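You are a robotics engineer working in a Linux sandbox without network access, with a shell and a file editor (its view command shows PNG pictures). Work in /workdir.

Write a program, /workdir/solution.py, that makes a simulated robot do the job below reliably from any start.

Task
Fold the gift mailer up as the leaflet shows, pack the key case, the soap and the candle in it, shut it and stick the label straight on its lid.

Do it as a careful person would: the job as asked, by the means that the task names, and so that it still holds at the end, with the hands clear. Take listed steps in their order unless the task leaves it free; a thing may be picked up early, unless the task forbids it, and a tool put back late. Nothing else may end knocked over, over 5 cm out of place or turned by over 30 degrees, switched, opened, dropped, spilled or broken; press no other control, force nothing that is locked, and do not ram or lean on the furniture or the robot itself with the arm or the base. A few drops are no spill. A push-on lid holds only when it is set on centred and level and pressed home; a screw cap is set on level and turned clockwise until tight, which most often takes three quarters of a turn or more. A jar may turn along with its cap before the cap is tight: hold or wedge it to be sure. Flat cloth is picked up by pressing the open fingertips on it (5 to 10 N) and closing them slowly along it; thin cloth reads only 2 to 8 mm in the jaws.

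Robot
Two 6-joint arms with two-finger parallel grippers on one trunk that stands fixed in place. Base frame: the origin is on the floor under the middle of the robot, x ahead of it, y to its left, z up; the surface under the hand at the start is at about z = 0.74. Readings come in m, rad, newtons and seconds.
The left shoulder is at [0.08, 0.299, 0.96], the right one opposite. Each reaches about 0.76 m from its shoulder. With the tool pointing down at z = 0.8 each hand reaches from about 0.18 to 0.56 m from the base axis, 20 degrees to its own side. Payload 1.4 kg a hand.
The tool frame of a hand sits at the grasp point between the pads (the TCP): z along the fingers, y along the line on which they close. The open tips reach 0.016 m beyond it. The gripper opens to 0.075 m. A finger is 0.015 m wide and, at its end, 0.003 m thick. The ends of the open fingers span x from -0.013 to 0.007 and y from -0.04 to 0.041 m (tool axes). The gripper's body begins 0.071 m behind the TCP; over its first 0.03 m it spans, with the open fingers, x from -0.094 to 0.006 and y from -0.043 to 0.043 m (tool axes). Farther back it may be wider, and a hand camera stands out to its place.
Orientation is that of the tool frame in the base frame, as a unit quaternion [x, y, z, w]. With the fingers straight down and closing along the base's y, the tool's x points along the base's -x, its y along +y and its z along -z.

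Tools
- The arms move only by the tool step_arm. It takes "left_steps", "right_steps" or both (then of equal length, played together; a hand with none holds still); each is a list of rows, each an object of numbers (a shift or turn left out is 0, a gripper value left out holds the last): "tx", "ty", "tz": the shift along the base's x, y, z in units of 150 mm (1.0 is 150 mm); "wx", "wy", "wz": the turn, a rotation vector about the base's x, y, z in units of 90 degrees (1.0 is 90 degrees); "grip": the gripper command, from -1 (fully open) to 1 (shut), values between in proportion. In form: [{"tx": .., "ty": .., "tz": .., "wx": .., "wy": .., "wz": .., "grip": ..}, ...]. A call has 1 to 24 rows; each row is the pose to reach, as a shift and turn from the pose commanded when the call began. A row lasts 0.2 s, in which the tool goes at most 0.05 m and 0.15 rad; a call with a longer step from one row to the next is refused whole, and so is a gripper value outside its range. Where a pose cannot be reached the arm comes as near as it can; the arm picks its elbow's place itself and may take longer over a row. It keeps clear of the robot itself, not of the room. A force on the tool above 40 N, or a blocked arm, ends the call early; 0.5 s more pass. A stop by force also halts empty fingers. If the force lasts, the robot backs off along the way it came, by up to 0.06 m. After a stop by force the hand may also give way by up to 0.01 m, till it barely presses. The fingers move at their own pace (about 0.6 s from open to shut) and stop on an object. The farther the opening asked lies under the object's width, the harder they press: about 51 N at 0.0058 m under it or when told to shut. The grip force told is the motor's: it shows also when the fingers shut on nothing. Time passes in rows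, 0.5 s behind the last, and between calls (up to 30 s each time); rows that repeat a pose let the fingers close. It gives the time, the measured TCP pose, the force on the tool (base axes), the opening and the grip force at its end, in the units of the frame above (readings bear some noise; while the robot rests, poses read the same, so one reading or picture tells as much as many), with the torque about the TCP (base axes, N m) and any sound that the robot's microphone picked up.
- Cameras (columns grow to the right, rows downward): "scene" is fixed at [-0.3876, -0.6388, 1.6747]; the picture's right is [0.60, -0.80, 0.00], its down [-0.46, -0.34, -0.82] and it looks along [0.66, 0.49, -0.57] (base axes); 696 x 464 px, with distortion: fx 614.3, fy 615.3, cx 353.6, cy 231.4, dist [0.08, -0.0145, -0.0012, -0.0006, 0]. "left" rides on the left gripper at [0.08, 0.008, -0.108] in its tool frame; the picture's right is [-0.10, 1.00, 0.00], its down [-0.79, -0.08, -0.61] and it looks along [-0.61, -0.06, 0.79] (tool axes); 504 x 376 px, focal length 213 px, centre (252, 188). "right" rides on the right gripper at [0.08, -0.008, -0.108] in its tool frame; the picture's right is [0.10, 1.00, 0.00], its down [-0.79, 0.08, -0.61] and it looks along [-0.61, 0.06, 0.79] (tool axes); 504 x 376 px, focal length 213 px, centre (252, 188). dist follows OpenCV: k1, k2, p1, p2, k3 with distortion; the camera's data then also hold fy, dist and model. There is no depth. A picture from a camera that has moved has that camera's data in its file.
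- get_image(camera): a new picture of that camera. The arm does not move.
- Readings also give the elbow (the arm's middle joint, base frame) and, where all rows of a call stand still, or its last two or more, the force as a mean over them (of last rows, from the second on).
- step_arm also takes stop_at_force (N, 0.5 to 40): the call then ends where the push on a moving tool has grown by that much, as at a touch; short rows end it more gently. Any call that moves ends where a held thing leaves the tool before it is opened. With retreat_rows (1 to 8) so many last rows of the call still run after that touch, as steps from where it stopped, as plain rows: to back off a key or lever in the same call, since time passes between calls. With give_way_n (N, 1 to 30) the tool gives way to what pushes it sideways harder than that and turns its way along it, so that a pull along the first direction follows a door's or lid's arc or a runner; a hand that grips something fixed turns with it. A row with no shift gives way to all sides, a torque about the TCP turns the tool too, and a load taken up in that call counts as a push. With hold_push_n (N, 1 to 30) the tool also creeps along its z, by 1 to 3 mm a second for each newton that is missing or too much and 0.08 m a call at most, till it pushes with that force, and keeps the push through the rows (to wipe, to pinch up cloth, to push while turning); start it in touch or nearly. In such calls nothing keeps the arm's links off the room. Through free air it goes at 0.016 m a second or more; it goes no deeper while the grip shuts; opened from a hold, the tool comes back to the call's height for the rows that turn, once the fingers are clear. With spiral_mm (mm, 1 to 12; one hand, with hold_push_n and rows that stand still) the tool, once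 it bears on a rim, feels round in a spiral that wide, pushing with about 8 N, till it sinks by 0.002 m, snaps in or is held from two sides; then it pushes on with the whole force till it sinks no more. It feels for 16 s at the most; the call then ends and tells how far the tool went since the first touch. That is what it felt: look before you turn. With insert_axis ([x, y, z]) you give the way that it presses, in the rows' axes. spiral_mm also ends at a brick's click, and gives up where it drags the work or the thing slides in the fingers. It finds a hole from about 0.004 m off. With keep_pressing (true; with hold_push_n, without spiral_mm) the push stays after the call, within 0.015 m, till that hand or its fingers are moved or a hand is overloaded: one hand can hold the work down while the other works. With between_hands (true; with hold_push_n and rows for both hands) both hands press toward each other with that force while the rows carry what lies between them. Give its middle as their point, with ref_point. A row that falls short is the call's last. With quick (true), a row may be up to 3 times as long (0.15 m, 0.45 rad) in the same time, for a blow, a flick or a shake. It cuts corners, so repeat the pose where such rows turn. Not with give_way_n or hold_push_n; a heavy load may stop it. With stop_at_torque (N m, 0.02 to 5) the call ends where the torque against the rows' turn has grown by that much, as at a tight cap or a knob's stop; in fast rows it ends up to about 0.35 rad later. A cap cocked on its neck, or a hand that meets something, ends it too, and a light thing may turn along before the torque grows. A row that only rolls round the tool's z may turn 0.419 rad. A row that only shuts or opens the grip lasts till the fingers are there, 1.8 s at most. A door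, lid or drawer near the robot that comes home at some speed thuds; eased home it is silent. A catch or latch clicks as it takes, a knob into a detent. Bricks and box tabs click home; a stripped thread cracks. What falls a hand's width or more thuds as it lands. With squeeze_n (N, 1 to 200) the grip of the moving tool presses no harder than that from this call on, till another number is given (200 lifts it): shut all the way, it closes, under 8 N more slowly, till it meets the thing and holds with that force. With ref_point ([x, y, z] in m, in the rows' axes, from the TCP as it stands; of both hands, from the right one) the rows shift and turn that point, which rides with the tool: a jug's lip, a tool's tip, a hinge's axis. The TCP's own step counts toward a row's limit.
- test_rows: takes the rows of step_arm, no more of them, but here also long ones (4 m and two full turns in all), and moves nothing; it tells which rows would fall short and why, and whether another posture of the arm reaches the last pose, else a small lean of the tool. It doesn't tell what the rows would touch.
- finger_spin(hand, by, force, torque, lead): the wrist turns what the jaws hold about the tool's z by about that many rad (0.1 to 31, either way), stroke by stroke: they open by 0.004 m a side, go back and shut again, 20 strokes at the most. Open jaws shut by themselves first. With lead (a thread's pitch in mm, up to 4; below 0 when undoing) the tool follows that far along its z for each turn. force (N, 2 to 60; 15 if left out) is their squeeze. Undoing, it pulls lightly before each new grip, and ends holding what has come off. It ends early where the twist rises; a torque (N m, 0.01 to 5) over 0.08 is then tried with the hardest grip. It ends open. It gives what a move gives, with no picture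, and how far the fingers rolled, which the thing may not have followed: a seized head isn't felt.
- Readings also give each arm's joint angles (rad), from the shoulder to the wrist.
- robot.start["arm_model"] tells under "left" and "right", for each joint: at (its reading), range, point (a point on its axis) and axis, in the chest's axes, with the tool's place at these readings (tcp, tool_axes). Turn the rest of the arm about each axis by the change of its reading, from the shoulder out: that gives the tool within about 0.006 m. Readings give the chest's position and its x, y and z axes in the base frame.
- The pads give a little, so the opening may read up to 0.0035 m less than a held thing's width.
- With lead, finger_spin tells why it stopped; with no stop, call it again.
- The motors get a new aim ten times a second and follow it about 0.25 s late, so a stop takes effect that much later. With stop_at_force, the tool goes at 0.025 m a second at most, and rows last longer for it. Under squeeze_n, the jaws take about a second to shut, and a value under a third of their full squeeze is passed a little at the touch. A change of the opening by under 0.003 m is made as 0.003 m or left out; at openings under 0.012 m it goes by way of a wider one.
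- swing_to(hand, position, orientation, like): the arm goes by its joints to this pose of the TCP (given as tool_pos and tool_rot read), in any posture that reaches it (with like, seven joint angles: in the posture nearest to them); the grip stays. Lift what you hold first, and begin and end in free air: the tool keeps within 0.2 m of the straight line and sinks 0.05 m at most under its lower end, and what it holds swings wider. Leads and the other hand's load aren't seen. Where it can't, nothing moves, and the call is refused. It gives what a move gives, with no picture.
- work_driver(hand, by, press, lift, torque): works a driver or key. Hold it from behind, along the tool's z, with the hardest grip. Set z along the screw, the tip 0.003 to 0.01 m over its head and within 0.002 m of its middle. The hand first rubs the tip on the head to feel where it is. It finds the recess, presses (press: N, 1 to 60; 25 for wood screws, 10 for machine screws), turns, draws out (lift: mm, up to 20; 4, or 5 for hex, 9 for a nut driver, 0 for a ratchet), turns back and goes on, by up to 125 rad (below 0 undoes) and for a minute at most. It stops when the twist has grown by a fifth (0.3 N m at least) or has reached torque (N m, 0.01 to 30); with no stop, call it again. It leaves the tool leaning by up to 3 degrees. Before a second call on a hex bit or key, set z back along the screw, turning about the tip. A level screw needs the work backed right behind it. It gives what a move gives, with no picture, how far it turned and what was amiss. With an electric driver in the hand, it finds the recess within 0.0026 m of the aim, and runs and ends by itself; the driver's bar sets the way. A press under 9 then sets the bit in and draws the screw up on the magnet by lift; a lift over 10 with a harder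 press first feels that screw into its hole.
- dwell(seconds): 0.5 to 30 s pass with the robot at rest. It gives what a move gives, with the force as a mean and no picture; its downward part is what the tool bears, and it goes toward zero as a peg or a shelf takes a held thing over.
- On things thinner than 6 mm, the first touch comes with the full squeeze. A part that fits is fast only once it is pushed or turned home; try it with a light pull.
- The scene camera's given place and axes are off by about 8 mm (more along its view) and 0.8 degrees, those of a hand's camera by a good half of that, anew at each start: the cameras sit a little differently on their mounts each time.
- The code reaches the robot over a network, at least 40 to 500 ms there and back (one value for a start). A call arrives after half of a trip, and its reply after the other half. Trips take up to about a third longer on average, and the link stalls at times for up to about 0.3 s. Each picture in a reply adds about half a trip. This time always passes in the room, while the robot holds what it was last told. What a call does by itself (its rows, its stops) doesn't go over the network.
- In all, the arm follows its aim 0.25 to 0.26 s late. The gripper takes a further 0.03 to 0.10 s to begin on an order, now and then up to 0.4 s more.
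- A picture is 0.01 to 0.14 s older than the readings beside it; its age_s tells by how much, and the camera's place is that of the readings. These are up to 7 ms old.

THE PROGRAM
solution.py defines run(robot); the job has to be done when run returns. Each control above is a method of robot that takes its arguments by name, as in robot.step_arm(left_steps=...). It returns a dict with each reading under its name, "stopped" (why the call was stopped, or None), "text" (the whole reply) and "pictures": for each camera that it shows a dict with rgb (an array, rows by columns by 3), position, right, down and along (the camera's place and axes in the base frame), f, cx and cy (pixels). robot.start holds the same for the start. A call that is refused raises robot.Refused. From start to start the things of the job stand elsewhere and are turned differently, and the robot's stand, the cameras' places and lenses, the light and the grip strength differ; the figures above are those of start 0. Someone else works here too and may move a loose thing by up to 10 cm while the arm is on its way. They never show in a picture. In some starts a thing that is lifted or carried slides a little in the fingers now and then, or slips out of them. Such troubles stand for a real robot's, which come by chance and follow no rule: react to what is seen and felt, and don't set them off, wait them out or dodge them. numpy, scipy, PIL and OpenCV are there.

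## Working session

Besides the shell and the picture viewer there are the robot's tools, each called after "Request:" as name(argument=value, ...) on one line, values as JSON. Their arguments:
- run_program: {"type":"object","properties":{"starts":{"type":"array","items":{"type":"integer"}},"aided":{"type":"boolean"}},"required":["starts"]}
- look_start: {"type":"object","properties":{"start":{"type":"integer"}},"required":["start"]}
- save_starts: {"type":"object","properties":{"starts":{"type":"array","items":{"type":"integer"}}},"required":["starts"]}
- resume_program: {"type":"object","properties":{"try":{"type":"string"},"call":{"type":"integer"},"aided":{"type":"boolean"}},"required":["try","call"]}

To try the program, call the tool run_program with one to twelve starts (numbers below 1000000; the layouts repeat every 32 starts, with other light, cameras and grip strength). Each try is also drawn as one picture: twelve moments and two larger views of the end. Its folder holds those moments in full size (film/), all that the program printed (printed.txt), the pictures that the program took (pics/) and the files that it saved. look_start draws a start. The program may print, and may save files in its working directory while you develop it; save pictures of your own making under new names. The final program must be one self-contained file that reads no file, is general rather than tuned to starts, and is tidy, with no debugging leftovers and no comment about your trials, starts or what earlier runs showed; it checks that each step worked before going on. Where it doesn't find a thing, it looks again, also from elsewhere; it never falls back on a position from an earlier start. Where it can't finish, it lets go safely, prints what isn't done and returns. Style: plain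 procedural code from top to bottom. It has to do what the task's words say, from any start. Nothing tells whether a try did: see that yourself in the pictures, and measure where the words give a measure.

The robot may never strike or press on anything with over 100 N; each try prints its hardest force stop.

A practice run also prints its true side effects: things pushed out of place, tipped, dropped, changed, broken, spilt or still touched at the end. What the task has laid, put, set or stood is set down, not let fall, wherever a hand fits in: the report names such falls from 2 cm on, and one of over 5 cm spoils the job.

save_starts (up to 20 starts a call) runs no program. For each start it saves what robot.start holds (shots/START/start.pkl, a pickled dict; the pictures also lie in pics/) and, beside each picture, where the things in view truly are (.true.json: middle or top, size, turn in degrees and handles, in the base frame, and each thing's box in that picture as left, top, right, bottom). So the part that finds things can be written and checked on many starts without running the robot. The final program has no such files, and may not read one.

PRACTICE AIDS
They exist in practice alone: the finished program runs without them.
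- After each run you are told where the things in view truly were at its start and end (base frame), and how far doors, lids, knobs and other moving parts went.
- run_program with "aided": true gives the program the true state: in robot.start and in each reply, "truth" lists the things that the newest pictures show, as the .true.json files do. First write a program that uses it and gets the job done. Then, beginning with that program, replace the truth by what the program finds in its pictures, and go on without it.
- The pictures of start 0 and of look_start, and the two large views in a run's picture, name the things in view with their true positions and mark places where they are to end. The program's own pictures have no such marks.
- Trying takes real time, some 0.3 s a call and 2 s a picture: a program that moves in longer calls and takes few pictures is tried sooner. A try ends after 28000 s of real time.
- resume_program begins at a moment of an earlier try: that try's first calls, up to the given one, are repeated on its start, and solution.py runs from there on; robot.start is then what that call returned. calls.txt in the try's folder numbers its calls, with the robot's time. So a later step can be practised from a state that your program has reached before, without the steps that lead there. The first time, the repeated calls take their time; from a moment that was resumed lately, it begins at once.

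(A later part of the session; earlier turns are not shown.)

```bash
cd /workdir && cat src/kin.py src/calib.py
```

```text
import numpy as np, cv2
from scipy.spatial.transform import Rotation as Rot

SIDE = {"left": 1.0, "right": -1.0}
Q_LOW = np.array([-2.583, -1.536, 0.035, -1.536, 0.035, -2.059])
Q_HIGH = np.array([3.019, 2.059, 3.054, 1.536, 3.107, 2.059])
Q_REF = np.array([0, 0, np.pi / 2, 0, np.pi / 2, 0])
EX, EY, EZ = np.eye(3)

def unit(v):
    v = np.asarray(v, float)
    return v / np.linalg.norm(v)

def rot(axis, deg):
    return cv2.Rodrigues(unit(axis) * np.radians(deg))[0]

def pose(p, R):
    T = np.eye(4); T[:3, :3] = R; T[:3, 3] = p
    return T

def inv(T):
    return pose(-T[:3, :3].T @ T[:3, 3], T[:3, :3].T)

def apply(T, pts):
    return np.asarray(pts, float) @ T[:3, :3].T + T[:3, 3]

def frame(z, x):
    z = unit(z); x = np.asarray(x, float); x = unit(x - z * (x @ z))
    return np.column_stack([x, np.cross(z, x), z])

def joint_lines(hand):
    s = SIDE[hand]; y = 0.3 * s
    pts = np.array([[0.06, y, 0.96], [0.08, y, 0.96], [0.08, y, 1.224], [0.325, y, 1.284], [0.399, y, 1.284], [0.399, y, 1.284]])
    axes = np.array([[0, 0, -s], [0, 1, 0], [0, 1, 0], [0, 1, 0], [0, 0, s], [-s, 0, 0]], float)
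    return pts, axes

def fk(hand, q, full=False):
    pts, axes = joint_lines(hand)
    T = np.eye(4); P = []; A = []
    for i in range(6):
        p = apply(T, pts[i]); a = T[:3, :3] @ axes[i]; P.append(p); A.append(a)
        r = cv2.Rodrigues(a * (q[i] - Q_REF[i]))[0]
        T = pose(p - r @ p, r) @ T
    T = T @ np.array([[0, 0, 1, 0.5653], [0, 1, 0, 0.3 * SIDE[hand]], [-1, 0, 0, 1.240], [0, 0, 0, 1]])
    return (T, np.array(P), np.array(A)) if full else T

def ik(hand, T):
    s = SIDE[hand]; p = T[:3, 3]; x, z = T[:3, 0], T[:3, 2]
    w = p - 0.1663 * z - 0.044 * x - [0.06, 0.3 * s, 0.96]
    yaw = np.arctan2(w[1], w[0])
    er = np.array([np.cos(yaw), np.sin(yaw), 0]); et = np.cross(EZ, er)
    bend = np.arcsin(np.clip(z @ et, -1, 1))
    pitch = np.arctan2(-z[2], z @ er)
    if pitch < -np.pi / 2: pitch += 2 * np.pi
    r = np.hypot(w[0], w[1]) - 0.02 - 0.074 * np.cos(pitch); h = w[2] + 0.074 * np.sin(pitch)
    a, b = 0.264, np.hypot(0.245, 0.06); d = np.hypot(r, h)
    c = (a * a + d * d - b * b) / (2 * a * d)
    if abs(c) > 1: return None
    q2 = np.arctan2(r, h) - np.arccos(c)
    fore = np.arctan2(-(h - a * np.cos(q2)), r - a * np.sin(q2)) + np.arctan2(0.06, 0.245)
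    if fore < -np.pi: fore += 2 * np.pi
    x0 = -np.sin(pitch) * er - np.cos(pitch) * EZ
    roll = np.arctan2(np.cross(x0, x) @ z, x0 @ x)
    return np.array([-s * yaw, q2, fore - q2 + np.pi / 2, pitch - fore, np.pi / 2 + s * bend, -s * roll])

def margin(hand, T):
    q = ik(hand, T)
    return -9.0 if q is None else float(min((q - Q_LOW).min(), (Q_HIGH - q).min()))
from scipy import ndimage
TABLE = 0.74
CARD = 0.0026
TIP = np.array([0.001, 0, 0.016])
FINGER = np.array([(6.1, 56.9, -40.1), (6.7, 44.6, -12.5), (7.2, 40.8, 6.4), (5.7, 40.2, 15.9), (5.0, 37.8, 15.9), (-5.2, 37.7, 16.1), (-18.8, 38.1, 3.5), (-34.3, 38.7, -17.7)]) / 1000
PART = {"left": np.arange(0, 24), "right": np.arange(24, 48), "scene": np.arange(48, 54), "box": np.arange(54, 57)}
ARM_MEAN = np.r_[np.zeros(12), 0, 0.0006, 0.0001, 0.002, 0.001, 0, 0.0016, 0, -0.0013, 0, -0.008, 0]
ARM_SPREAD = np.r_[0.02, 0.02, 0.02, 0.035, 0.03, 0.04, 0.003, 0.003, 0.005, 0.006, 0.006, 0.006, 1e-5, 0.0004, 0.0008, 0.002, 0.002, 1e-5, 0.005, 0.003, 0.002, 0.009, 0.005, 0.001]
PLAY = np.array([0.002, 0.001, 0.001, 0.002, 0.003, 0.004])
est = {"x": np.r_[ARM_MEAN, ARM_MEAN, np.zeros(9)], "P": np.diag(np.r_[ARM_SPREAD, ARM_SPREAD, 0.008, 0.008, 0.014, 0.01, 0.01, 0.01, 1, 1, 1] ** 2), "mount": {}}

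def twist(v):
    return pose(v[:3], cv2.Rodrigues(np.asarray(v[3:], float))[0])
def untwist(T):
    return np.r_[T[:3, 3], Rot.from_matrix(T[:3, :3]).as_rotvec()]
def weight_torques(hand, q):
    T, P, A = fk(hand, q, True)
    at = np.array([(P[1] + P[2]) / 2, (P[2] + P[3]) / 2, 0.3 * P[3] + 0.7 * P[4], apply(T, [-0.044, 0, -0.15]), apply(T, [-0.04, 0, -0.085])])
    w = 9.81 * np.array([1.47, 0.98, 0.47, 0.4, 0.7])
    out = np.zeros(6)
    for i in range(1, 6):
        arm = w[i - 1:] @ (at[i - 1:] - P[i])
        out[i] = arm[0] * A[i][1] - arm[1] * A[i][0]
    return out
def foot_error(hand, a):
    foot = pose([0.06, 0.3 * SIDE[hand], 0.96], np.eye(3))
    return foot @ twist(a[18:24]) @ inv(foot)
def true_tool(hand, q, x=None):
    a = (est["x"] if x is None else x)[PART[hand]]
    return foot_error(hand, a) @ fk(hand, q + a[:6] + a[12:18] * weight_torques(hand, q))
def motor_angles(hand, T):
    a = est["x"][PART[hand]]
    q = ik(hand, inv(foot_error(hand, a)) @ T)
    return None if q is None else q - a[:6] - a[12:18] * weight_torques(hand, q)
def box_pose(x=None):
    b = (est["x"] if x is None else x)[PART["box"]]
    return twist([b[0], b[1], TABLE, 0, 0, b[2]])
def camera(p, x=None):
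    x = est["x"] if x is None else x
    if p["name"] == "scene":
        return given_camera(p) @ twist(x[PART["scene"]])
    return true_tool(p["name"], p["q"], x) @ est["mount"][p["name"]] @ twist(x[PART[p["name"]]][6:12])
def given_camera(p):
    return pose(p["position"], frame(p["along"], p["right"]))
def project(p, C, pts):
    v = apply(inv(C), pts); z = np.maximum(v[..., 2], 1e-3)
    x, y = v[..., 0] / z, v[..., 1] / z
    if "dist" in p:
        k1, k2, p1, p2, k3 = p["dist"]; r2 = np.minimum(x * x + y * y, 1.5); g = 1 + r2 * (k1 + r2 * (k2 + r2 * k3))
        x, y = x * g + 2 * p1 * x * y + p2 * (r2 + 2 * x * x), y * g + p1 * (r2 + 2 * y * y) + 2 * p2 * x * y
    return np.stack([x * p["f"] + p["cx"], y * p.get("fy", p["f"]) + p["cy"]], -1)
def sample(img, uv, fill=np.nan):
    return ndimage.map_coordinates(img, [uv[..., 1], uv[..., 0]], order=1, cval=fill)
def prepare(name, raw, readings):
    p = dict(raw, name=name)
    if name != "scene":
        p["q"] = np.delete(readings[name + "_joint angles"], 2); p["opening"] = readings[name + "_opening"]
    rgb = cv2.GaussianBlur(p["rgb"].astype(np.float32), (0, 0), 0.6)
    cool = 0.6 * rgb[..., 1] + 0.4 * rgb[..., 2]
    p["cool"] = cool - rgb[..., 0]; p["teal"] = p["cool"] / (cool + rgb[..., 0] + 10); p["grey"] = rgb.mean(2)
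    return p
def top_view(p, C, img, xs, ys, z):
    X, Y = np.meshgrid(xs, ys, indexing="ij"); W = np.dstack([X, Y, X * 0 + z])
    out = sample(img, project(p, C, W)); out[apply(inv(C), W)[..., 2] < 0.03] = np.nan
    return out
def across(p, C, pts, tangents):
    uv = project(p, C, pts); t = project(p, C, pts + tangents * 1e-3) - uv
    t /= np.linalg.norm(t, axis=1)[:, None] + 1e-12
    return uv, np.c_[-t[:, 1], t[:, 0]]
def kalman(J, miss, R):
    K = est["P"] @ J.T @ np.linalg.inv(J @ est["P"] @ J.T + R)
    est["x"] = est["x"] + K @ miss
    P = est["P"] - K @ J @ est["P"]; est["P"] = (P + P.T) / 2
def box_may_move(shift, turn):
    i = PART["box"]; est["P"][i, i] += np.array([shift, shift, np.radians(turn)]) ** 2

def fit_mount(hand, pics):
    p = pics[0]; cover = np.mean([np.abs(k["cool"]) for k in pics], 0); C0 = est["mount"][hand]
    pts, tan = [], []
    for s in (1, -1):
        G = FINGER * [1, s, 1]
        for a, b, n in zip(G, G[1:], (8, 8, 8, 2, 3, 8, 8)):
            pts += [a + (b - a) * (i + 0.5) / n for i in range(n)]; tan += [unit(b - a) * s] * n
    pts, tan = np.array(pts), np.array(tan)
    uv, nv = across(p, C0, pts, tan)
    grid = np.array([(a, b) for a in range(-18, 19) for b in range(-18, 19)])
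    score = np.clip(sample(cover, uv + grid[:, None] + 3 * nv, 0) - sample(cover, uv + grid[:, None] - 3 * nv, 0), -15, 15).sum(1)
    m = np.r_[-grid[score.argmax()] * 0.15 / p["f"], 0, 0, 0, 0]; prior = 1 / ARM_SPREAD[6:12] ** 2
    for reach in (5, 4, 3, 2.5):
        uv, nv = across(p, C0 @ twist(m), pts, tan)
        v = sample(cover, uv[:, None] + np.linspace(-reach, reach, 21)[None, :, None] * nv[:, None], 0)
        low, high = v[:, :2].mean(1), v[:, -2:].mean(1)
        off = (0.5 - np.clip((v - low[:, None]) / (high - low + 1e-6)[:, None], 0, 1).mean(1)) * 2.1 * reach
        w = ((high > low + 12) & (low < 0.45 * high)) / (1 + (3 * off / reach) ** 2)
        J = np.stack([((project(p, C0 @ twist(m + e * 1e-5), pts) - uv) * nv).sum(1) / 1e-5 for e in np.eye(6)], 1)
        H = J.T @ (J * w[:, None]) + np.diag(prior)
        m = m + np.linalg.solve(H, J.T @ (w * off) - prior * m)
    if w.sum() < 30:
        return False
    i = PART[hand][6:12]; est["x"][i] = m; est["P"][np.ix_(i, i)] = np.linalg.inv(H)
    return True

HALF = np.array([(0, -109.6), (8.0, -112.6), (11.2, -120.4), (85, -120.4), (85, -118.6), (107.6, -116.9), (132.2, -102.5), (132.2, -58), (130, -53),
    (157.6, -52.3), (157.4, -48.8), (231.5, -45.7), (231.5, 45.7), (157.4, 48.8), (157.6, 52.3), (130, 53), (132.2, 58), (132.2, 102.5), (107.6, 116.9),
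    (85, 118.3), (85, 120.4), (78.7, 123.4), (91.6, 126.6), (106.2, 133.8), (122.3, 147.7), (136.8, 166.5), (136.8, 192.7), (77.9, 213.8), (78, 220),
    (72.3, 220), (72.1, 263.4), (67.6, 275.7), (55.3, 283.2), (0, 283.2)]) / 1000
BLANK = np.vstack([HALF, HALF[-2:0:-1] * [-1, 1]])
def match_blank(views, centre, span, yaws):
    """Best (x, y, yaw) of the flat blank in the pictures, and the share of its area that is seen to be card."""
    res = 0.004; n = 75; m = int(span / res)
    xs = centre[0] + res * np.arange(-n - m, n + m + 1); ys = centre[1] + res * np.arange(-n - m, n + m + 1)
    vote = 0
    for p in views:
        t = top_view(p, camera(p), p["teal"], xs, ys, TABLE + CARD); vote = vote + (t > 0.12) * 1.0 - (t < -0.1)
    vote = np.clip(vote, -1, 1).astype(np.float32); best = (-1, None)
    for yaw in yaws:
        shape = np.zeros((2 * n + 1, 2 * n + 1), np.float32)
        cv2.fillPoly(shape, [np.round((BLANK @ rot(EZ, yaw)[:2, :2].T / res + n)[:, ::-1] * 8).astype(np.int32)], 1, shift=3)
        score = cv2.matchTemplate(vote, shape, cv2.TM_CCORR) / shape.sum()
        if score.max() > best[0]:
            best = (score.max(), np.r_[centre[:2] + (np.array(np.unravel_index(score.argmax(), score.shape)) - m) * res, np.radians(yaw)])
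    return best[1], best[0]
def edge_samples(poly, step):
    P, T = [], []
    for a, b in zip(poly, np.roll(poly, -1, 0)):
        L = np.linalg.norm(b - a)
        if L < 0.0075: continue
        n = max(1, int((L - 0.004) / step)); d = (b - a) / L
        P += [a + d * (0.002 + (i + 0.5) / n * (L - 0.004)) for i in range(n)]; T += [d] * n
    return np.array(P), np.array(T)
def find_edges(p, uv, nv, reach):
    s = np.arange(-reach - 3, reach + 3.01, 0.5); k = 5
    at = uv[:, None] + s[None, :, None] * nv[:, None]
    t = sample(p["teal"], at); cool = np.nan_to_num(sample(p["cool"], at))
    good = (t[:, :-2 * k] > 0.12) & (t[:, 2 * k:] < -0.1)
    score = np.where(good, np.nan_to_num(t[:, k - 1:-k - 1] - t[:, k + 1:-k + 1]) * (1 - 0.3 * np.abs(s[k:-k]) / reach), 0)
    j = score.argmax(1) + k
    seg = cool[np.arange(len(uv))[:, None], j[:, None] + np.arange(-k, k + 1)]
    high, low = seg[:, :2].mean(1), seg[:, -2:].mean(1)
    return s[j] - 2.75 + 0.5 * np.clip((seg - low[:, None]) / (high - low + 1e-6)[:, None], 0, 1).sum(1), score.max(1) > 0.03
def view_model(p):
    """The camera in the mailer's frame, how it depends on the estimate, and the scatter that the joints' play adds."""
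    def seen(x, pic=p): return inv(box_pose(x)) @ camera(pic, x)
    C = seen(est["x"]); J = np.zeros((6, len(est["x"]))); R = np.diag([2e-4] * 3 + [5e-4] * 3) ** 2
    for i in np.r_[PART[p["name"]], PART["box"]]:
        x = est["x"].copy(); x[i] += 1e-5; J[:, i] = untwist(inv(C) @ seen(x)) / 1e-5
    if p["name"] != "scene":
        Jq = J[:, PART[p["name"]][:6]] * PLAY; R = R + Jq @ Jq.T
    return C, J, R
def fit_flat(p, search=True):
    C0, Jx, R = view_model(p); C = C0
    if search:
        b = est["x"][PART["box"]]
        found, share = match_blank([p], b, 0.06, np.degrees(b[2]) + np.arange(-10, 11, 2))
        if share < 0.1: return None
        C = inv(twist([*found[:2], TABLE, 0, 0, found[2]])) @ camera(p)
    P, T = edge_samples(BLANK, 0.004); P = np.c_[P, np.full(len(P), CARD)]; T = np.c_[T, np.zeros(len(T))]
    prior = np.linalg.inv(Jx @ est["P"] @ Jx.T + R); m = untwist(inv(C0) @ C)
    for reach in (14, 10, 6, 4, 3, 3):
        C = C0 @ twist(m); uv, nv = across(p, C, P, T)
        off, ok = find_edges(p, uv, nv, reach); ok &= apply(inv(C), P)[:, 2] > 0.03
        if ok.sum() < 25: return None
        J = np.stack([((project(p, C0 @ twist(m + e * 1e-5), P) - uv) * nv).sum(1) / 1e-5 for e in np.eye(6)], 1)[ok]; off = off[ok]; d = np.zeros(6)
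        for _ in range(5):
            w = 1 / (1 + ((off - J @ d) / max(0.5, reach / 5)) ** 2)
            H = J.T @ (J * w[:, None]) / 0.5 ** 2
            d = np.linalg.solve(H + prior, J.T @ (w * off) / 0.5 ** 2 - prior @ m)
        m = m + d
    if w.sum() < 25 or w.mean() < 0.6: return None
    Hi = np.linalg.inv(H + 1e-4 * prior)
    kalman(Jx, m + Hi @ prior @ m, Hi + R)
    return w.sum(), w.mean(), float(m @ prior @ m)
```

```bash
cd /workdir && cat src/mot.py src/dev.py src/p1.py
```

```text
state = {"robot": None, "now": None, "aim": {}}
def reading(hand):
    r = state["now"]
    return pose(r[hand + "_tool_pos"], Rot.from_quat(r[hand + "_tool_rot"]).as_matrix())
def where(hand):
    return true_tool(hand, ik(hand, reading(hand)))
def aimed(hand):
    return true_tool(hand, ik(hand, state["aim"][hand]))
def tip(T):
    return apply(T, TIP)
def shift(T, d):
    return pose(T[:3, 3] + d, T[:3, :3])
def tool(at, toward, lean, heading, point=TIP):
    R = rot([np.sin(np.radians(toward)), -np.cos(np.radians(toward)), 0], lean) @ rot(EZ, heading) @ frame(-EZ, -EX)
    return pose(np.asarray(at) - R @ point, R)
def begin(robot):
    state["robot"] = robot; state["now"] = robot.start
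    for h in SIDE:
        state["aim"][h] = reading(h)
        est["mount"][h] = inv(reading(h)) @ given_camera(robot.start["pictures"][h])
def between(A, B, t):
    v = Rot.from_matrix(B[:3, :3] @ A[:3, :3].T).as_rotvec()
    return pose(A[:3, 3] + t * (B[:3, 3] - A[:3, 3]), Rot.from_rotvec(v * t).as_matrix() @ A[:3, :3])
def gap(A, B):
    return np.linalg.norm(B[:3, 3] - A[:3, 3]), np.linalg.norm(Rot.from_matrix(B[:3, :3] @ A[:3, :3].T).as_rotvec())
def dense(starts, ways, step, turn):
    out = {h: [] for h in ways}; at = dict(starts)
    for k in range(max(len(w) for w in ways.values())):
        to = {h: w[min(k, len(w) - 1)] for h, w in ways.items()}
        n = max(1, *(int(np.ceil(max(d / step, a / turn))) for d, a in (gap(at[h], to[h]) for h in ways)))
        for h in ways:
            out[h] += [between(at[h], to[h], (i + 1) / n) for i in range(n)]
        at = to
    return out
def rows_to(hand, path, grip=None):
    A = state["aim"][hand]; rows = []
    for B in path:
        t = (B[:3, 3] - A[:3, 3]) / 0.15; w = Rot.from_matrix(B[:3, :3] @ A[:3, :3].T).as_rotvec() / (np.pi / 2)
        rows.append(dict(zip(["tx", "ty", "tz", "wx", "wy", "wz"], map(float, [*t, *w]))))
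        if grip is not None: rows[-1]["grip"] = float(grip)
    return rows
def command_for(hand, T):
    q = motor_angles(hand, T)
    if q is None: raise RuntimeError(f"{hand} hand cannot reach {np.round(tip(T), 3)}")
    if (q < Q_LOW).any() or (q > Q_HIGH).any(): print("JOINT LIMIT", hand, np.round(q, 2).tolist())
    return fk(hand, np.clip(q, Q_LOW, Q_HIGH))
def play(paths, grips, options):
    aim = state["aim"]
    for i in range(0, len(next(iter(paths.values()))), 24):
        part = {h: [aim[h]] + p[i:i + 24] for h, p in paths.items()}
        r = state["robot"].step_arm(**{h + "_steps": rows_to(h, p[1:], grips.get(h)) for h, p in part.items()}, **options)
        state["now"] = r
        for h, p in part.items():
            aim[h] = p[-1]
            if r["stopped"] and "row's line" in r["stopped"]:
                k = int(r["stopped"].split("row ")[1].split()[0]); d = p[k][:3, 3] - p[k - 1][:3, 3]
                aim[h] = between(p[k - 1], p[k], (reading(h)[:3, 3] - p[k - 1][:3, 3]) @ d / (d @ d) if d @ d > 1e-10 else 1)
            elif r["stopped"]:
                print("STOPPED", r["stopped"]); aim[h] = reading(h)
        note("step", r)
        if r["stopped"]: break
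    return r
def move(left=None, right=None, grips=None, step=0.04, turn=0.13, **options):
    ways = {h: w if isinstance(w, list) else [w] for h, w in (("left", left), ("right", right)) if w is not None}
    for h in grips or {}:
        ways.setdefault(h, [aimed(h)])
    paths = dense({h: aimed(h) for h in ways}, ways, step, turn)
    return play({h: [command_for(h, T) for T in p] for h, p in paths.items()}, grips or {}, options)
def picture(name):
    r = state["robot"].get_image(camera=name)
    note("pic " + name, r)
    return prepare(name, r["pictures"][name], state["now"])
import pickle, copy
LOG = []
np.set_printoptions(precision=1, suppress=True, linewidth=200)
def note(tag, r):
    LOG.append((tag, dict(r), copy.deepcopy(state["aim"]), est["x"].copy(), copy.deepcopy(est)))
def save():
    pickle.dump(LOG, open("log.pkl", "wb"))
def show(h, tag=""):
    B = inv(box_pose()); r = state["now"]
    print(f"{tag} #{len(LOG)} {h[0]} tip={apply(B, tip(where(h)))*1000} aim={apply(B, tip(aimed(h)))*1000} F={np.array(r[h+'_wrist_force'])@B[:3,:3].T} o={r[h+'_opening']}")
def truth(*cams):
    out = {}
    for c in cams:
        p = picture(c)
        for t in LOG[-1][1].get("truth", []): out[t["name"]] = t
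    m = out.get("gift mailer", {})
    ab = lambda n: "".join(w[0] for w in n.split()[2:])
    print("   truth", m.get("centre"), m.get("yaw"), m.get("tilt"), {ab(n): t["now"] for n, t in sorted(out.items()) if "now" in t and abs(t["now"]) > 0.4})
    return p
def W(x, y, z):
    return apply(box_pose(), np.array([x, y, z]) / 1000)
def restore(robot):
    import base64, zlib
    aim, e, n = pickle.loads(zlib.decompress(base64.b64decode(SAVED)))
    state.update(robot=robot, now=robot.start, aim=aim); est.update(e); LOG.extend([("old", {}, aim, e["x"], e)] * n)
def wait(s):
    state["now"] = state["robot"].dwell(seconds=s); note("step", state["now"])
def first_look():
    park = {h: tool([0.22, 0.45 * s, 0.98], 0, 0, 20 * s) for h, s in SIDE.items()}
    pics = {h: [prepare(h, state["now"]["pictures"][h], state["now"])] for h in SIDE}
    move(**park); p = picture("scene")
    b, share = match_blank([p], np.array([0.42, 0.03]), 0.25, np.arange(0, 360, 4))
    i = PART["box"]; est["x"][i] = b; est["P"][i, i] = np.array([0.02, 0.02, 0.04]) ** 2
    views = [p]
    for h, s in SIDE.items():
        c = np.array([min(b[0], 0.42), b[1], 0])
        for d, toward, lean, heading in [((0, 0.06, 0.89), -30, 15, -30), ((-0.02, 0.05, 0.82), -90, 35, 20), ((0, 0.03, 0.83), -40, 25, -100)]:
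            move(**{h: tool(c + np.array(d) * [1, s, 1], toward * s, lean, heading * s)})
            pics[h].append(picture(h))
        move(**{h: park[h]})
        print(fit_mount(h, pics[h]), end=" ")
        views += pics[h][1:]
    for p in views: print(np.round(fit_flat(p) or 0, 1), end="")
    print(est["x"][i] * [1000, 1000, 57.3])
def run(robot):
  try:
    begin(robot); first_look()
    move(left=tool(W(-260,0,120),-90,20,0), right=tool(W(40,0,120),90,20,0),grips={"left":1,"right":1})
    move(right=tool(W(20,0,20),90,25,0))
    move(right=tool(W(20,0,-2),90,25,0)); show("right")
    def arc(a,rad): return W(-88-rad*np.cos(np.radians(a)),25,rad*np.sin(np.radians(a)))
    for lean,grip,pt in [(62,-1,np.array([0.001,0.039,0.016])),(50,1,TIP)]:
        L=lambda p: tool(p,-90,lean,0,pt)
        X=lambda: print("    pt",apply(inv(box_pose()),apply(where("left"),pt))*1000,state["now"]["left_wrist_force"])
        move(left=L(W(-248,25,40)),grips={"left":grip}); fit_flat(picture("left"))
        move(left=L(W(-240,25,10)))
        for z in (3,1,-1): move(left=L(W(-240,25,z))); X()
        for x in (-234,-230,-227): move(left=L(W(x,25,0)),step=0.004); X()
        truth("left")
        for a in (3,6,10,15,20,25,30,36):
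            move(left=L(arc(a,140-a*0.15)),step=0.005); X(); truth("left")
        move(left=L(arc(36,165))); truth("left")
        move(left=L(W(-260,25,60)))
  finally: save()
```

Request:
run_program(starts=[5], aided=true)

```text
start 5: the program ran to its end; ended at 88 s after 77 calls; force stops 0; side effects: gift box is still touched; picture: runs/012_start5/film.png
truly, at the start (base frame, m): gift mailer middle [0.414, -0.116, 0.741], turned -89.0 degrees; key case middle [0.344, 0.245, 0.748], turned 83.0 degrees; gift mailer inside top [0.418, -0.116, 0.743], turned -89.0 degrees; soap middle [0.564, 0.192, 0.748], turned -46.0 degrees; candle middle [0.441, 0.399, 0.749], turned 160.0 degrees; label middle [0.502, -0.415, 0.815], turned -96.0 degrees; gift mailer front wall middle [0.328, -0.117, 0.741], turned to 0.0 degrees (shut 90.0, open 0.0); gift mailer left front ear middle [0.328, -0.009, 0.741], turned to -0.0 degrees (shut 90.0, open 0.0); gift mailer right front ear middle [0.331, -0.225, 0.741], turned to -0.0 degrees (shut 90.0, open 0.0); gift mailer left outer wall middle [0.412, 0.007, 0.741], turned to -0.0 degrees (shut 90.0, open 0.0); gift mailer right outer wall middle [0.415, -0.239, 0.741], turned to -0.0 degrees (shut 90.0, open 0.0); gift mailer back wall middle [0.5, -0.115, 0.741], turned to -0.0 degrees (shut 90.0, open 0.0); gift mailer left wall top middle [0.412, 0.045, 0.741], turned to -0.0 degrees (shut 90.0, open 0.0); gift mailer right wall top middle [0.416, -0.277, 0.741], turned to -0.0 degrees (shut 90.0, open 0.0); gift mailer left back ear middle [0.497, -0.007, 0.741], turned to 0.0 degrees (shut 90.0, open 0.0); gift mailer right back ear middle [0.5, -0.222, 0.741], turned to 0.0 degrees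 (shut 90.0, open 0.0)
truly, at the end (base frame, m): gift mailer middle [0.414, -0.115, 0.741], turned -89.0 degrees; gift mailer inside top [0.418, -0.115, 0.743], turned -89.0 degrees; soap middle [0.569, 0.183, 0.748], turned -46.0 degrees; candle middle [0.441, 0.399, 0.749], turned 160.0 degrees; label middle [0.502, -0.415, 0.815], turned -96.0 degrees; gift mailer back wall middle [0.5, -0.114, 0.741], turned to 0.0 degrees (shut 90.0, open 0.0); gift mailer front wall middle [0.328, -0.116, 0.742], turned to 0.0 degrees (shut 90.0, open 0.0); gift mailer right outer wall middle [0.415, -0.238, 0.742], turned to 0.1 degrees (shut 90.0, open 0.0); gift mailer left inner wall middle [0.411, 0.083, 0.743], turned to -1.6 degrees (shut 90.0, open 0.0); gift mailer right back ear middle [0.499, -0.221, 0.742], turned to 0.0 degrees (shut 90.0, open 0.0); gift mailer right front ear middle [0.33, -0.223, 0.742], turned to 0.0 degrees (shut 90.0, open 0.0); gift mailer right wall top middle [0.416, -0.276, 0.742], turned to -0.0 degrees (shut 90.0, open 0.0); gift mailer left wall top middle [0.412, 0.046, 0.742], turned to 3.1 degrees (shut 90.0, open 0.0); gift mailer left outer wall middle [0.412, 0.008, 0.742], turned to 0.1 degrees (shut 90.0, open 0.0); gift mailer left back ear middle [0.497, -0.006, 0.742], turned to 0.0 degrees (shut 90.0, open 0.0); gift mailer left front ear middle [0.328, -0.008, 0.742], turned to 0.0 degrees (shut 90.0, open 0.0)
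truly, parts that move: gift mailer front wall turns from 90 (shut) to 0 (open) degrees: 0 at the start, 0 to 0 on the way, 0 at the end; gift mailer left front ear turns from 90 (shut) to 0 (open) degrees: -0 at the start, -0 to -0 on the way, 0 at the end; gift mailer right front ear turns from 90 (shut) to 0 (open) degrees: -0 at the start, -0 to -0 on the way, 0 at the end; gift mailer left outer wall turns from 90 (shut) to 0 (open) degrees: -0 at the start, -0 to 10.8 on the way, 0.1 at the end; gift mailer right outer wall turns from 90 (shut) to 0 (open) degrees: -0 at the start, -0 to 0.1 on the way, 0.1 at the end; gift mailer back wall turns from 90 (shut) to 0 (open) degrees: -0 at the start, -0 to -0 on the way, 0 at the end; gift mailer left wall top turns from 90 (shut) to 0 (open) degrees: -0 at the start, -0 to 16.9 on the way, 3.1 at the end; gift mailer right wall top turns from 90 (shut) to 0 (open) degrees: -0 at the start, -0 to -0 on the way, -0 at the end
19 r tip=[22.1 -1.1  2.8] aim=[20. -0. -2.] F=[3.5 1.6 7.3] o=0.0
    pt [-240.4   24.9    4.3] [-3.1, 0.3, 2.2]
    pt [-239.9   25.4    3.4] [-0.4, 1.0, 4.0]
    pt [-239.7   25.7    3.2] [-3.5, 0.3, 5.8]
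    pt [-234.3   28.1    3.3] [2.9, 1.7, 1.9]
    pt [-230.2   28.6    2.5] [-2.0, 1.3, 6.0]
    pt [-229.4   28.2    2.1] [-0.7, 5.3, 6.2]
   truth [0.414, -0.115, 0.741] -89.0 0 {}
    pt [-229.2   24.8    5.9] [-2.3, -0.7, -0.6]
   truth [0.414, -0.115, 0.741] -89.0 0 {}
    pt [-227.1   24.8   14.7] [0.0, 0.3, -1.7]
   truth [0.414, -0.115, 0.741] -89.0 0 {}
    pt [-223.9   25.    23. ] [2.4, 0.3, -1.3]
   truth [0.414, -0.115, 0.741] -89.0 0 {}
    pt [-220.1   24.8   35.7] [3.1, 0.8, -1.9]
   truth [0.414, -0.115, 0.741] -89.0 0 {}
    pt [-216.5   25.2   46.4] [0.0, 0.1, -1.3]
   truth [0.414, -0.115, 0.741] -89.0 0 {}
    pt [-211.2   25.1   57.8] [1.4, 0.3, -1.4]
   truth [0.414, -0.115, 0.741] -89.0 0 {}
    pt [-205.8   24.9   66.9] [0.1, 0.7, -1.4]
   truth [0.414, -0.115, 0.741] -89.0 0 {}
    pt [-197.4   24.3   77.8] [2.1, 0.2, -0.1]
   truth [0.414, -0.115, 0.741] -89.0 0 {}
   truth [0.414, -0.115, 0.741] -89.0 0 {}
    pt [-239.8   26.3    4. ] [-0.1, 0.3, 0.8]
    pt [-240.3   26.     1.9] [-1.3, -0.2, 0.5]
    pt [-239.6   25.2    1.2] [-0.3, 0.4, 4.0]
    pt [-235.8   25.1    1.7] [2.3, 4.6, 2.0]
    pt [-231.3   25.1    1.5] [1.2, 1.9, 3.1]
    pt [-230.3   24.9    1.7] [1.1, 7.5, 4.0]
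   truth [0.414, -0.115, 0.741] -89.0 0 {}
    pt [-230.5   25.3    3.6] [1.5, 3.0, -2.2]
   truth [0.414, -0.115, 0.741] -89.0 0 {}
    pt [-230.    25.6   11.1] [0.4, 1.7, -2.3]
   truth [0.414, -0.115, 0.741] -89.0 0 {'liw': 1.3, 'low': 1.6, 'lwt': 1.4}
    pt [-228.4   25.2   21.3] [3.6, 2.9, -2.0]
   truth [0.414, -0.115, 0.741] -89.0 0 {'liw': 3.7, 'low': 3.4, 'lwt': 3.8}
    pt [-225.6   25.2   31.9] [0.5, 4.1, -2.2]
   truth [0.414, -0.115, 0.741] -89.0 0 {'liw': 7.1, 'low': 4.3, 'lwt': 7.3}
    pt [-220.8   24.9   42.7] [4.0, 4.7, -0.9]
   truth [0.414, -0.115, 0.741] -89.0 0 {'liw': 12.1, 'low': 4.4, 'lwt': 12.3}
    pt [-215.1   24.7   53.5] [2.9, 2.1, -0.2]
   truth [0.414, -0.115, 0.741] -89.0 0 {'liw': 14.3, 'low': 6.6, 'lwt': 15.6}
    pt [-210.4   24.7   63.8] [0.8, 2.5, -0.4]
   truth [0.414, -0.115, 0.741] -89.0 0 {'liw': 13.8, 'low': 10.8, 'lwt': 16.9}
    pt [-200.1   24.6   75.5] [-0.4, -0.1, -1.4]
   truth [0.414, -0.115, 0.741] -89.0 0 {'liw': -1.6, 'lwt': 3.1}
   truth [0.414, -0.115, 0.741] -89.0 0 {'liw': -1.6, 'lwt': 3.1}
```

View /workdir/start0/pics/000_scene.png

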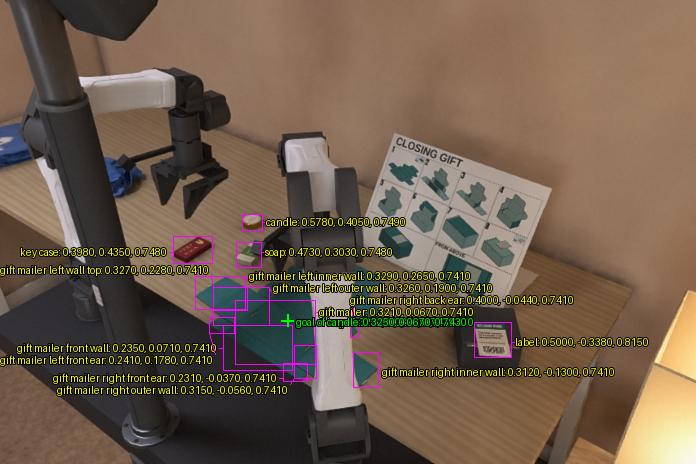

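View /workdir/runs/012_start5/film.png

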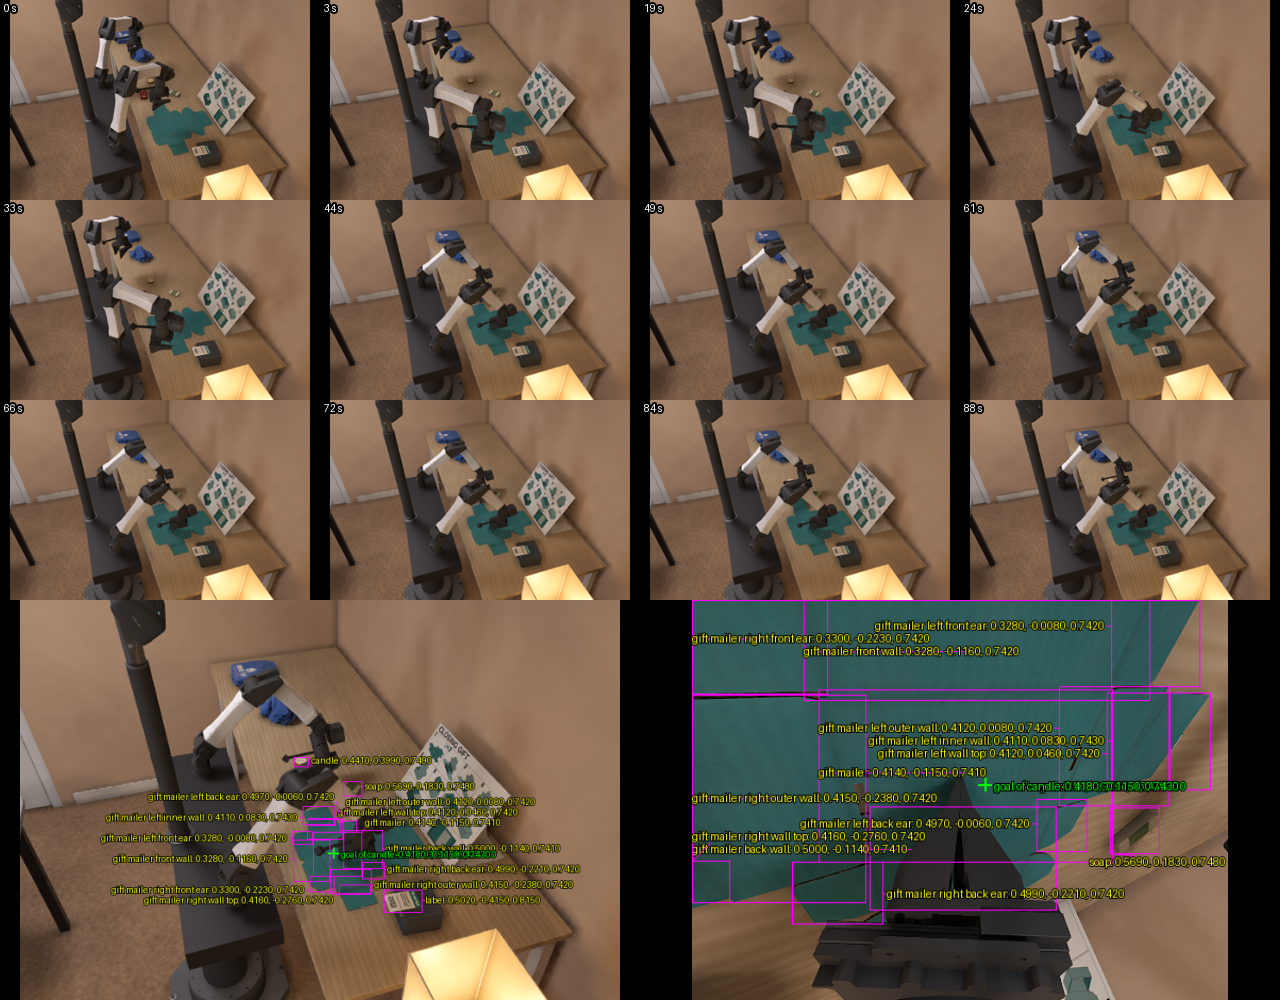

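```bash
cd /workdir && ls runs/012_start5/pics | head -80 | tr '\n' ' '; ls runs/012_start5/film; cat tools/mont.py tools/common.py; ls runs/005_start8/pics
```

```text
000_left.json 000_left.png 000_right.json 000_right.png 000_scene.json 000_scene.png 002_scene.json 002_scene.png 004_left.json 004_left.png 007_left.json 007_left.png 009_left.json 009_left.png 013_right.json 013_right.png 016_right.json 016_right.png 018_right.json 018_right.png 026_left.json 026_left.png 035_left.json 035_left.png 038_left.json 038_left.png 040_left.json 040_left.png 042_left.json 042_left.png 044_left.json 044_left.png 047_left.json 047_left.png 049_left.json 049_left.png 051_left.json 051_left.png 054_left.json 054_left.png 056_left.json 056_left.png 059_left.json 059_left.png 069_left.json 069_left.png 071_left.json 071_left.png 073_left.json 073_left.png 075_left.json 075_left.png 078_left.json 078_left.png 080_left.json 080_left.png 082_left.json 082_left.png 084_left.json 084_left.png 087_left.json 087_left.png 089_left.json 089_left.png 00_0s.png
01_3s.png
02_19s.png
03_24s.png
04_33s.png
05_44s.png
06_49s.png
07_61s.png
08_66s.png
09_72s.png
10_84s.png
11_88s.png
import sys,cv2,numpy as np
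def mont(ims,cols,w=None):
    h0=max(i.shape[0] for i in ims); w0=max(i.shape[1] for i in ims)
    rows=(len(ims)+cols-1)//cols
    M=np.zeros((rows*h0,cols*w0,3),np.uint8)
    for k,i in enumerate(ims):
        r,c=divmod(k,cols); M[r*h0:r*h0+i.shape[0],c*w0:c*w0+i.shape[1]]=i
    if w: M=cv2.resize(M,(w,int(M.shape[0]*w/M.shape[1])),interpolation=cv2.INTER_AREA)
    return M
if __name__=='__main__':
    out=sys.argv[1]; cols=int(sys.argv[2]); ims=[]
    for f in sys.argv[3:]:
        i=cv2.imread(f); cv2.putText(i,'/'.join(f.split('/')[-3:])[-34:],(3,12),0,0.4,(0,255,255),1); ims.append(i)
    M=mont(ims,cols)
    if M.shape[1]>2000: M=mont(ims,cols,2000)
    cv2.imwrite(out,M)
import sys,pickle,json,glob,os
sys.path.insert(0,'/workdir/tools')
from mont import mont
def load(*names):
    g={}
    exec('\n'.join(open('/workdir/src/'+n).read() for n in names),g); return g
import numpy as np
np.set_printoptions(precision=2,suppress=True,linewidth=170)
CEN={'':(0,0),' inside':(0,4),' back wall':(0,86),' front wall':(0,-86),' lid':(0,170.3),' tuck flap':(0,251)}
for s,n in((-1,' left'),(1,' right')):
    CEN.update({n+' back ear':(107.6*s,84.6),n+' front ear':(107.6*s,-84.6),n+' inner wall':(197.85*s,0),n+' lid wing':(102.2*s,170),n+' outer wall':(122.9*s,0),n+' wall top':(160.9*s,0)})
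def true_flat(things):
    A=[];B=[]
    for t in things:
        k=t['name'][11:]
        if t['name'].startswith('gift mailer') and k in CEN: A.append(np.array(CEN[k])/1000);B.append(t.get('centre',t.get('top'))[:2])
    A=np.array(A);B=np.array(B);a=A-A.mean(0);b=B-B.mean(0)
    y=np.arctan2((a[:,0]*b[:,1]-a[:,1]*b[:,0]).sum(),(a*b).sum())
    R=np.array([[np.cos(y),-np.sin(y),0],[np.sin(y),np.cos(y),0],[0,0,1]]);M=np.eye(4);M[:3,:3]=R;M[:2,3]=B.mean(0)-R[:2,:2]@A.mean(0);M[2,3]=0.74
    return M
def start_truth(s): return json.load(open(f'/workdir/shots/{s}/pics/000_scene.true.json'))['things']
import cv2
def scatter(x,y,c=None,w=270,h=140,line=False,title=''):
    im=np.full((h,w,3),255,'u1');x=np.array(x,float);y=np.array(y,float)
    x0,x1,y0,y1=x.min(),x.max()+1e-9,y.min(),y.max()+1e-9
    X=lambda v:int(40+(v-x0)/(x1-x0)*(w-48));Y=lambda v:int(h-16-(v-y0)/(y1-y0)*(h-24))
    if x0<0<x1: cv2.line(im,(X(0),0),(X(0),h),(200,200,200))
    if y0<0<y1: cv2.line(im,(0,Y(0)),(w,Y(0)),(200,200,200))
    col={'r':(0,0,255),'b':(255,0,0),'g':(0,160,0),'k':(0,0,0)}
    for i in range(len(x)): cv2.circle(im,(X(x[i]),Y(y[i])),2,col[c[i]] if c else (0,0,0),-1)
    for t,p in((f'{y1:.2f}',(0,12)),(f'{y0:.2f}',(0,h-16)),(f'{x0:.2f}',(36,h-3)),(f'{x1:.2f}',(w-40,h-3)),(title,(w//2-30,h-3))): cv2.putText(im,t,p,0,0.35,(0,0,0))
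    cv2.rectangle(im,(0,0),(w-1,h-1),(128,128,128));return im
000_left.json
000_left.png
000_right.json
000_right.png
000_scene.json
000_scene.png
003_left.json
003_left.png
006_left.json
006_left.png
008_left.json
008_left.png
010_left.json
010_left.png
012_left.json
012_left.png
015_left.json
015_left.png
017_left.json
017_left.png
019_left.json
019_left.png
```

```bash
cd /workdir && P=runs/012_start5/pics; python3 tools/mont.py tmp/m.png 3 $P/035_left.png $P/069_left.png $P/073_left.png $P/078_left.png $P/082_left.png $P/084_left.png; P=runs/005_start8/pics; python3 tools/mont.py tmp/m2.png 3 $P/003_left.png $P/006_left.png $P/008_left.png $P/010_left.png $P/012_left.png $P/015_left.png $P/017_left.png $P/019_left.png
```

```text
(no output)
```

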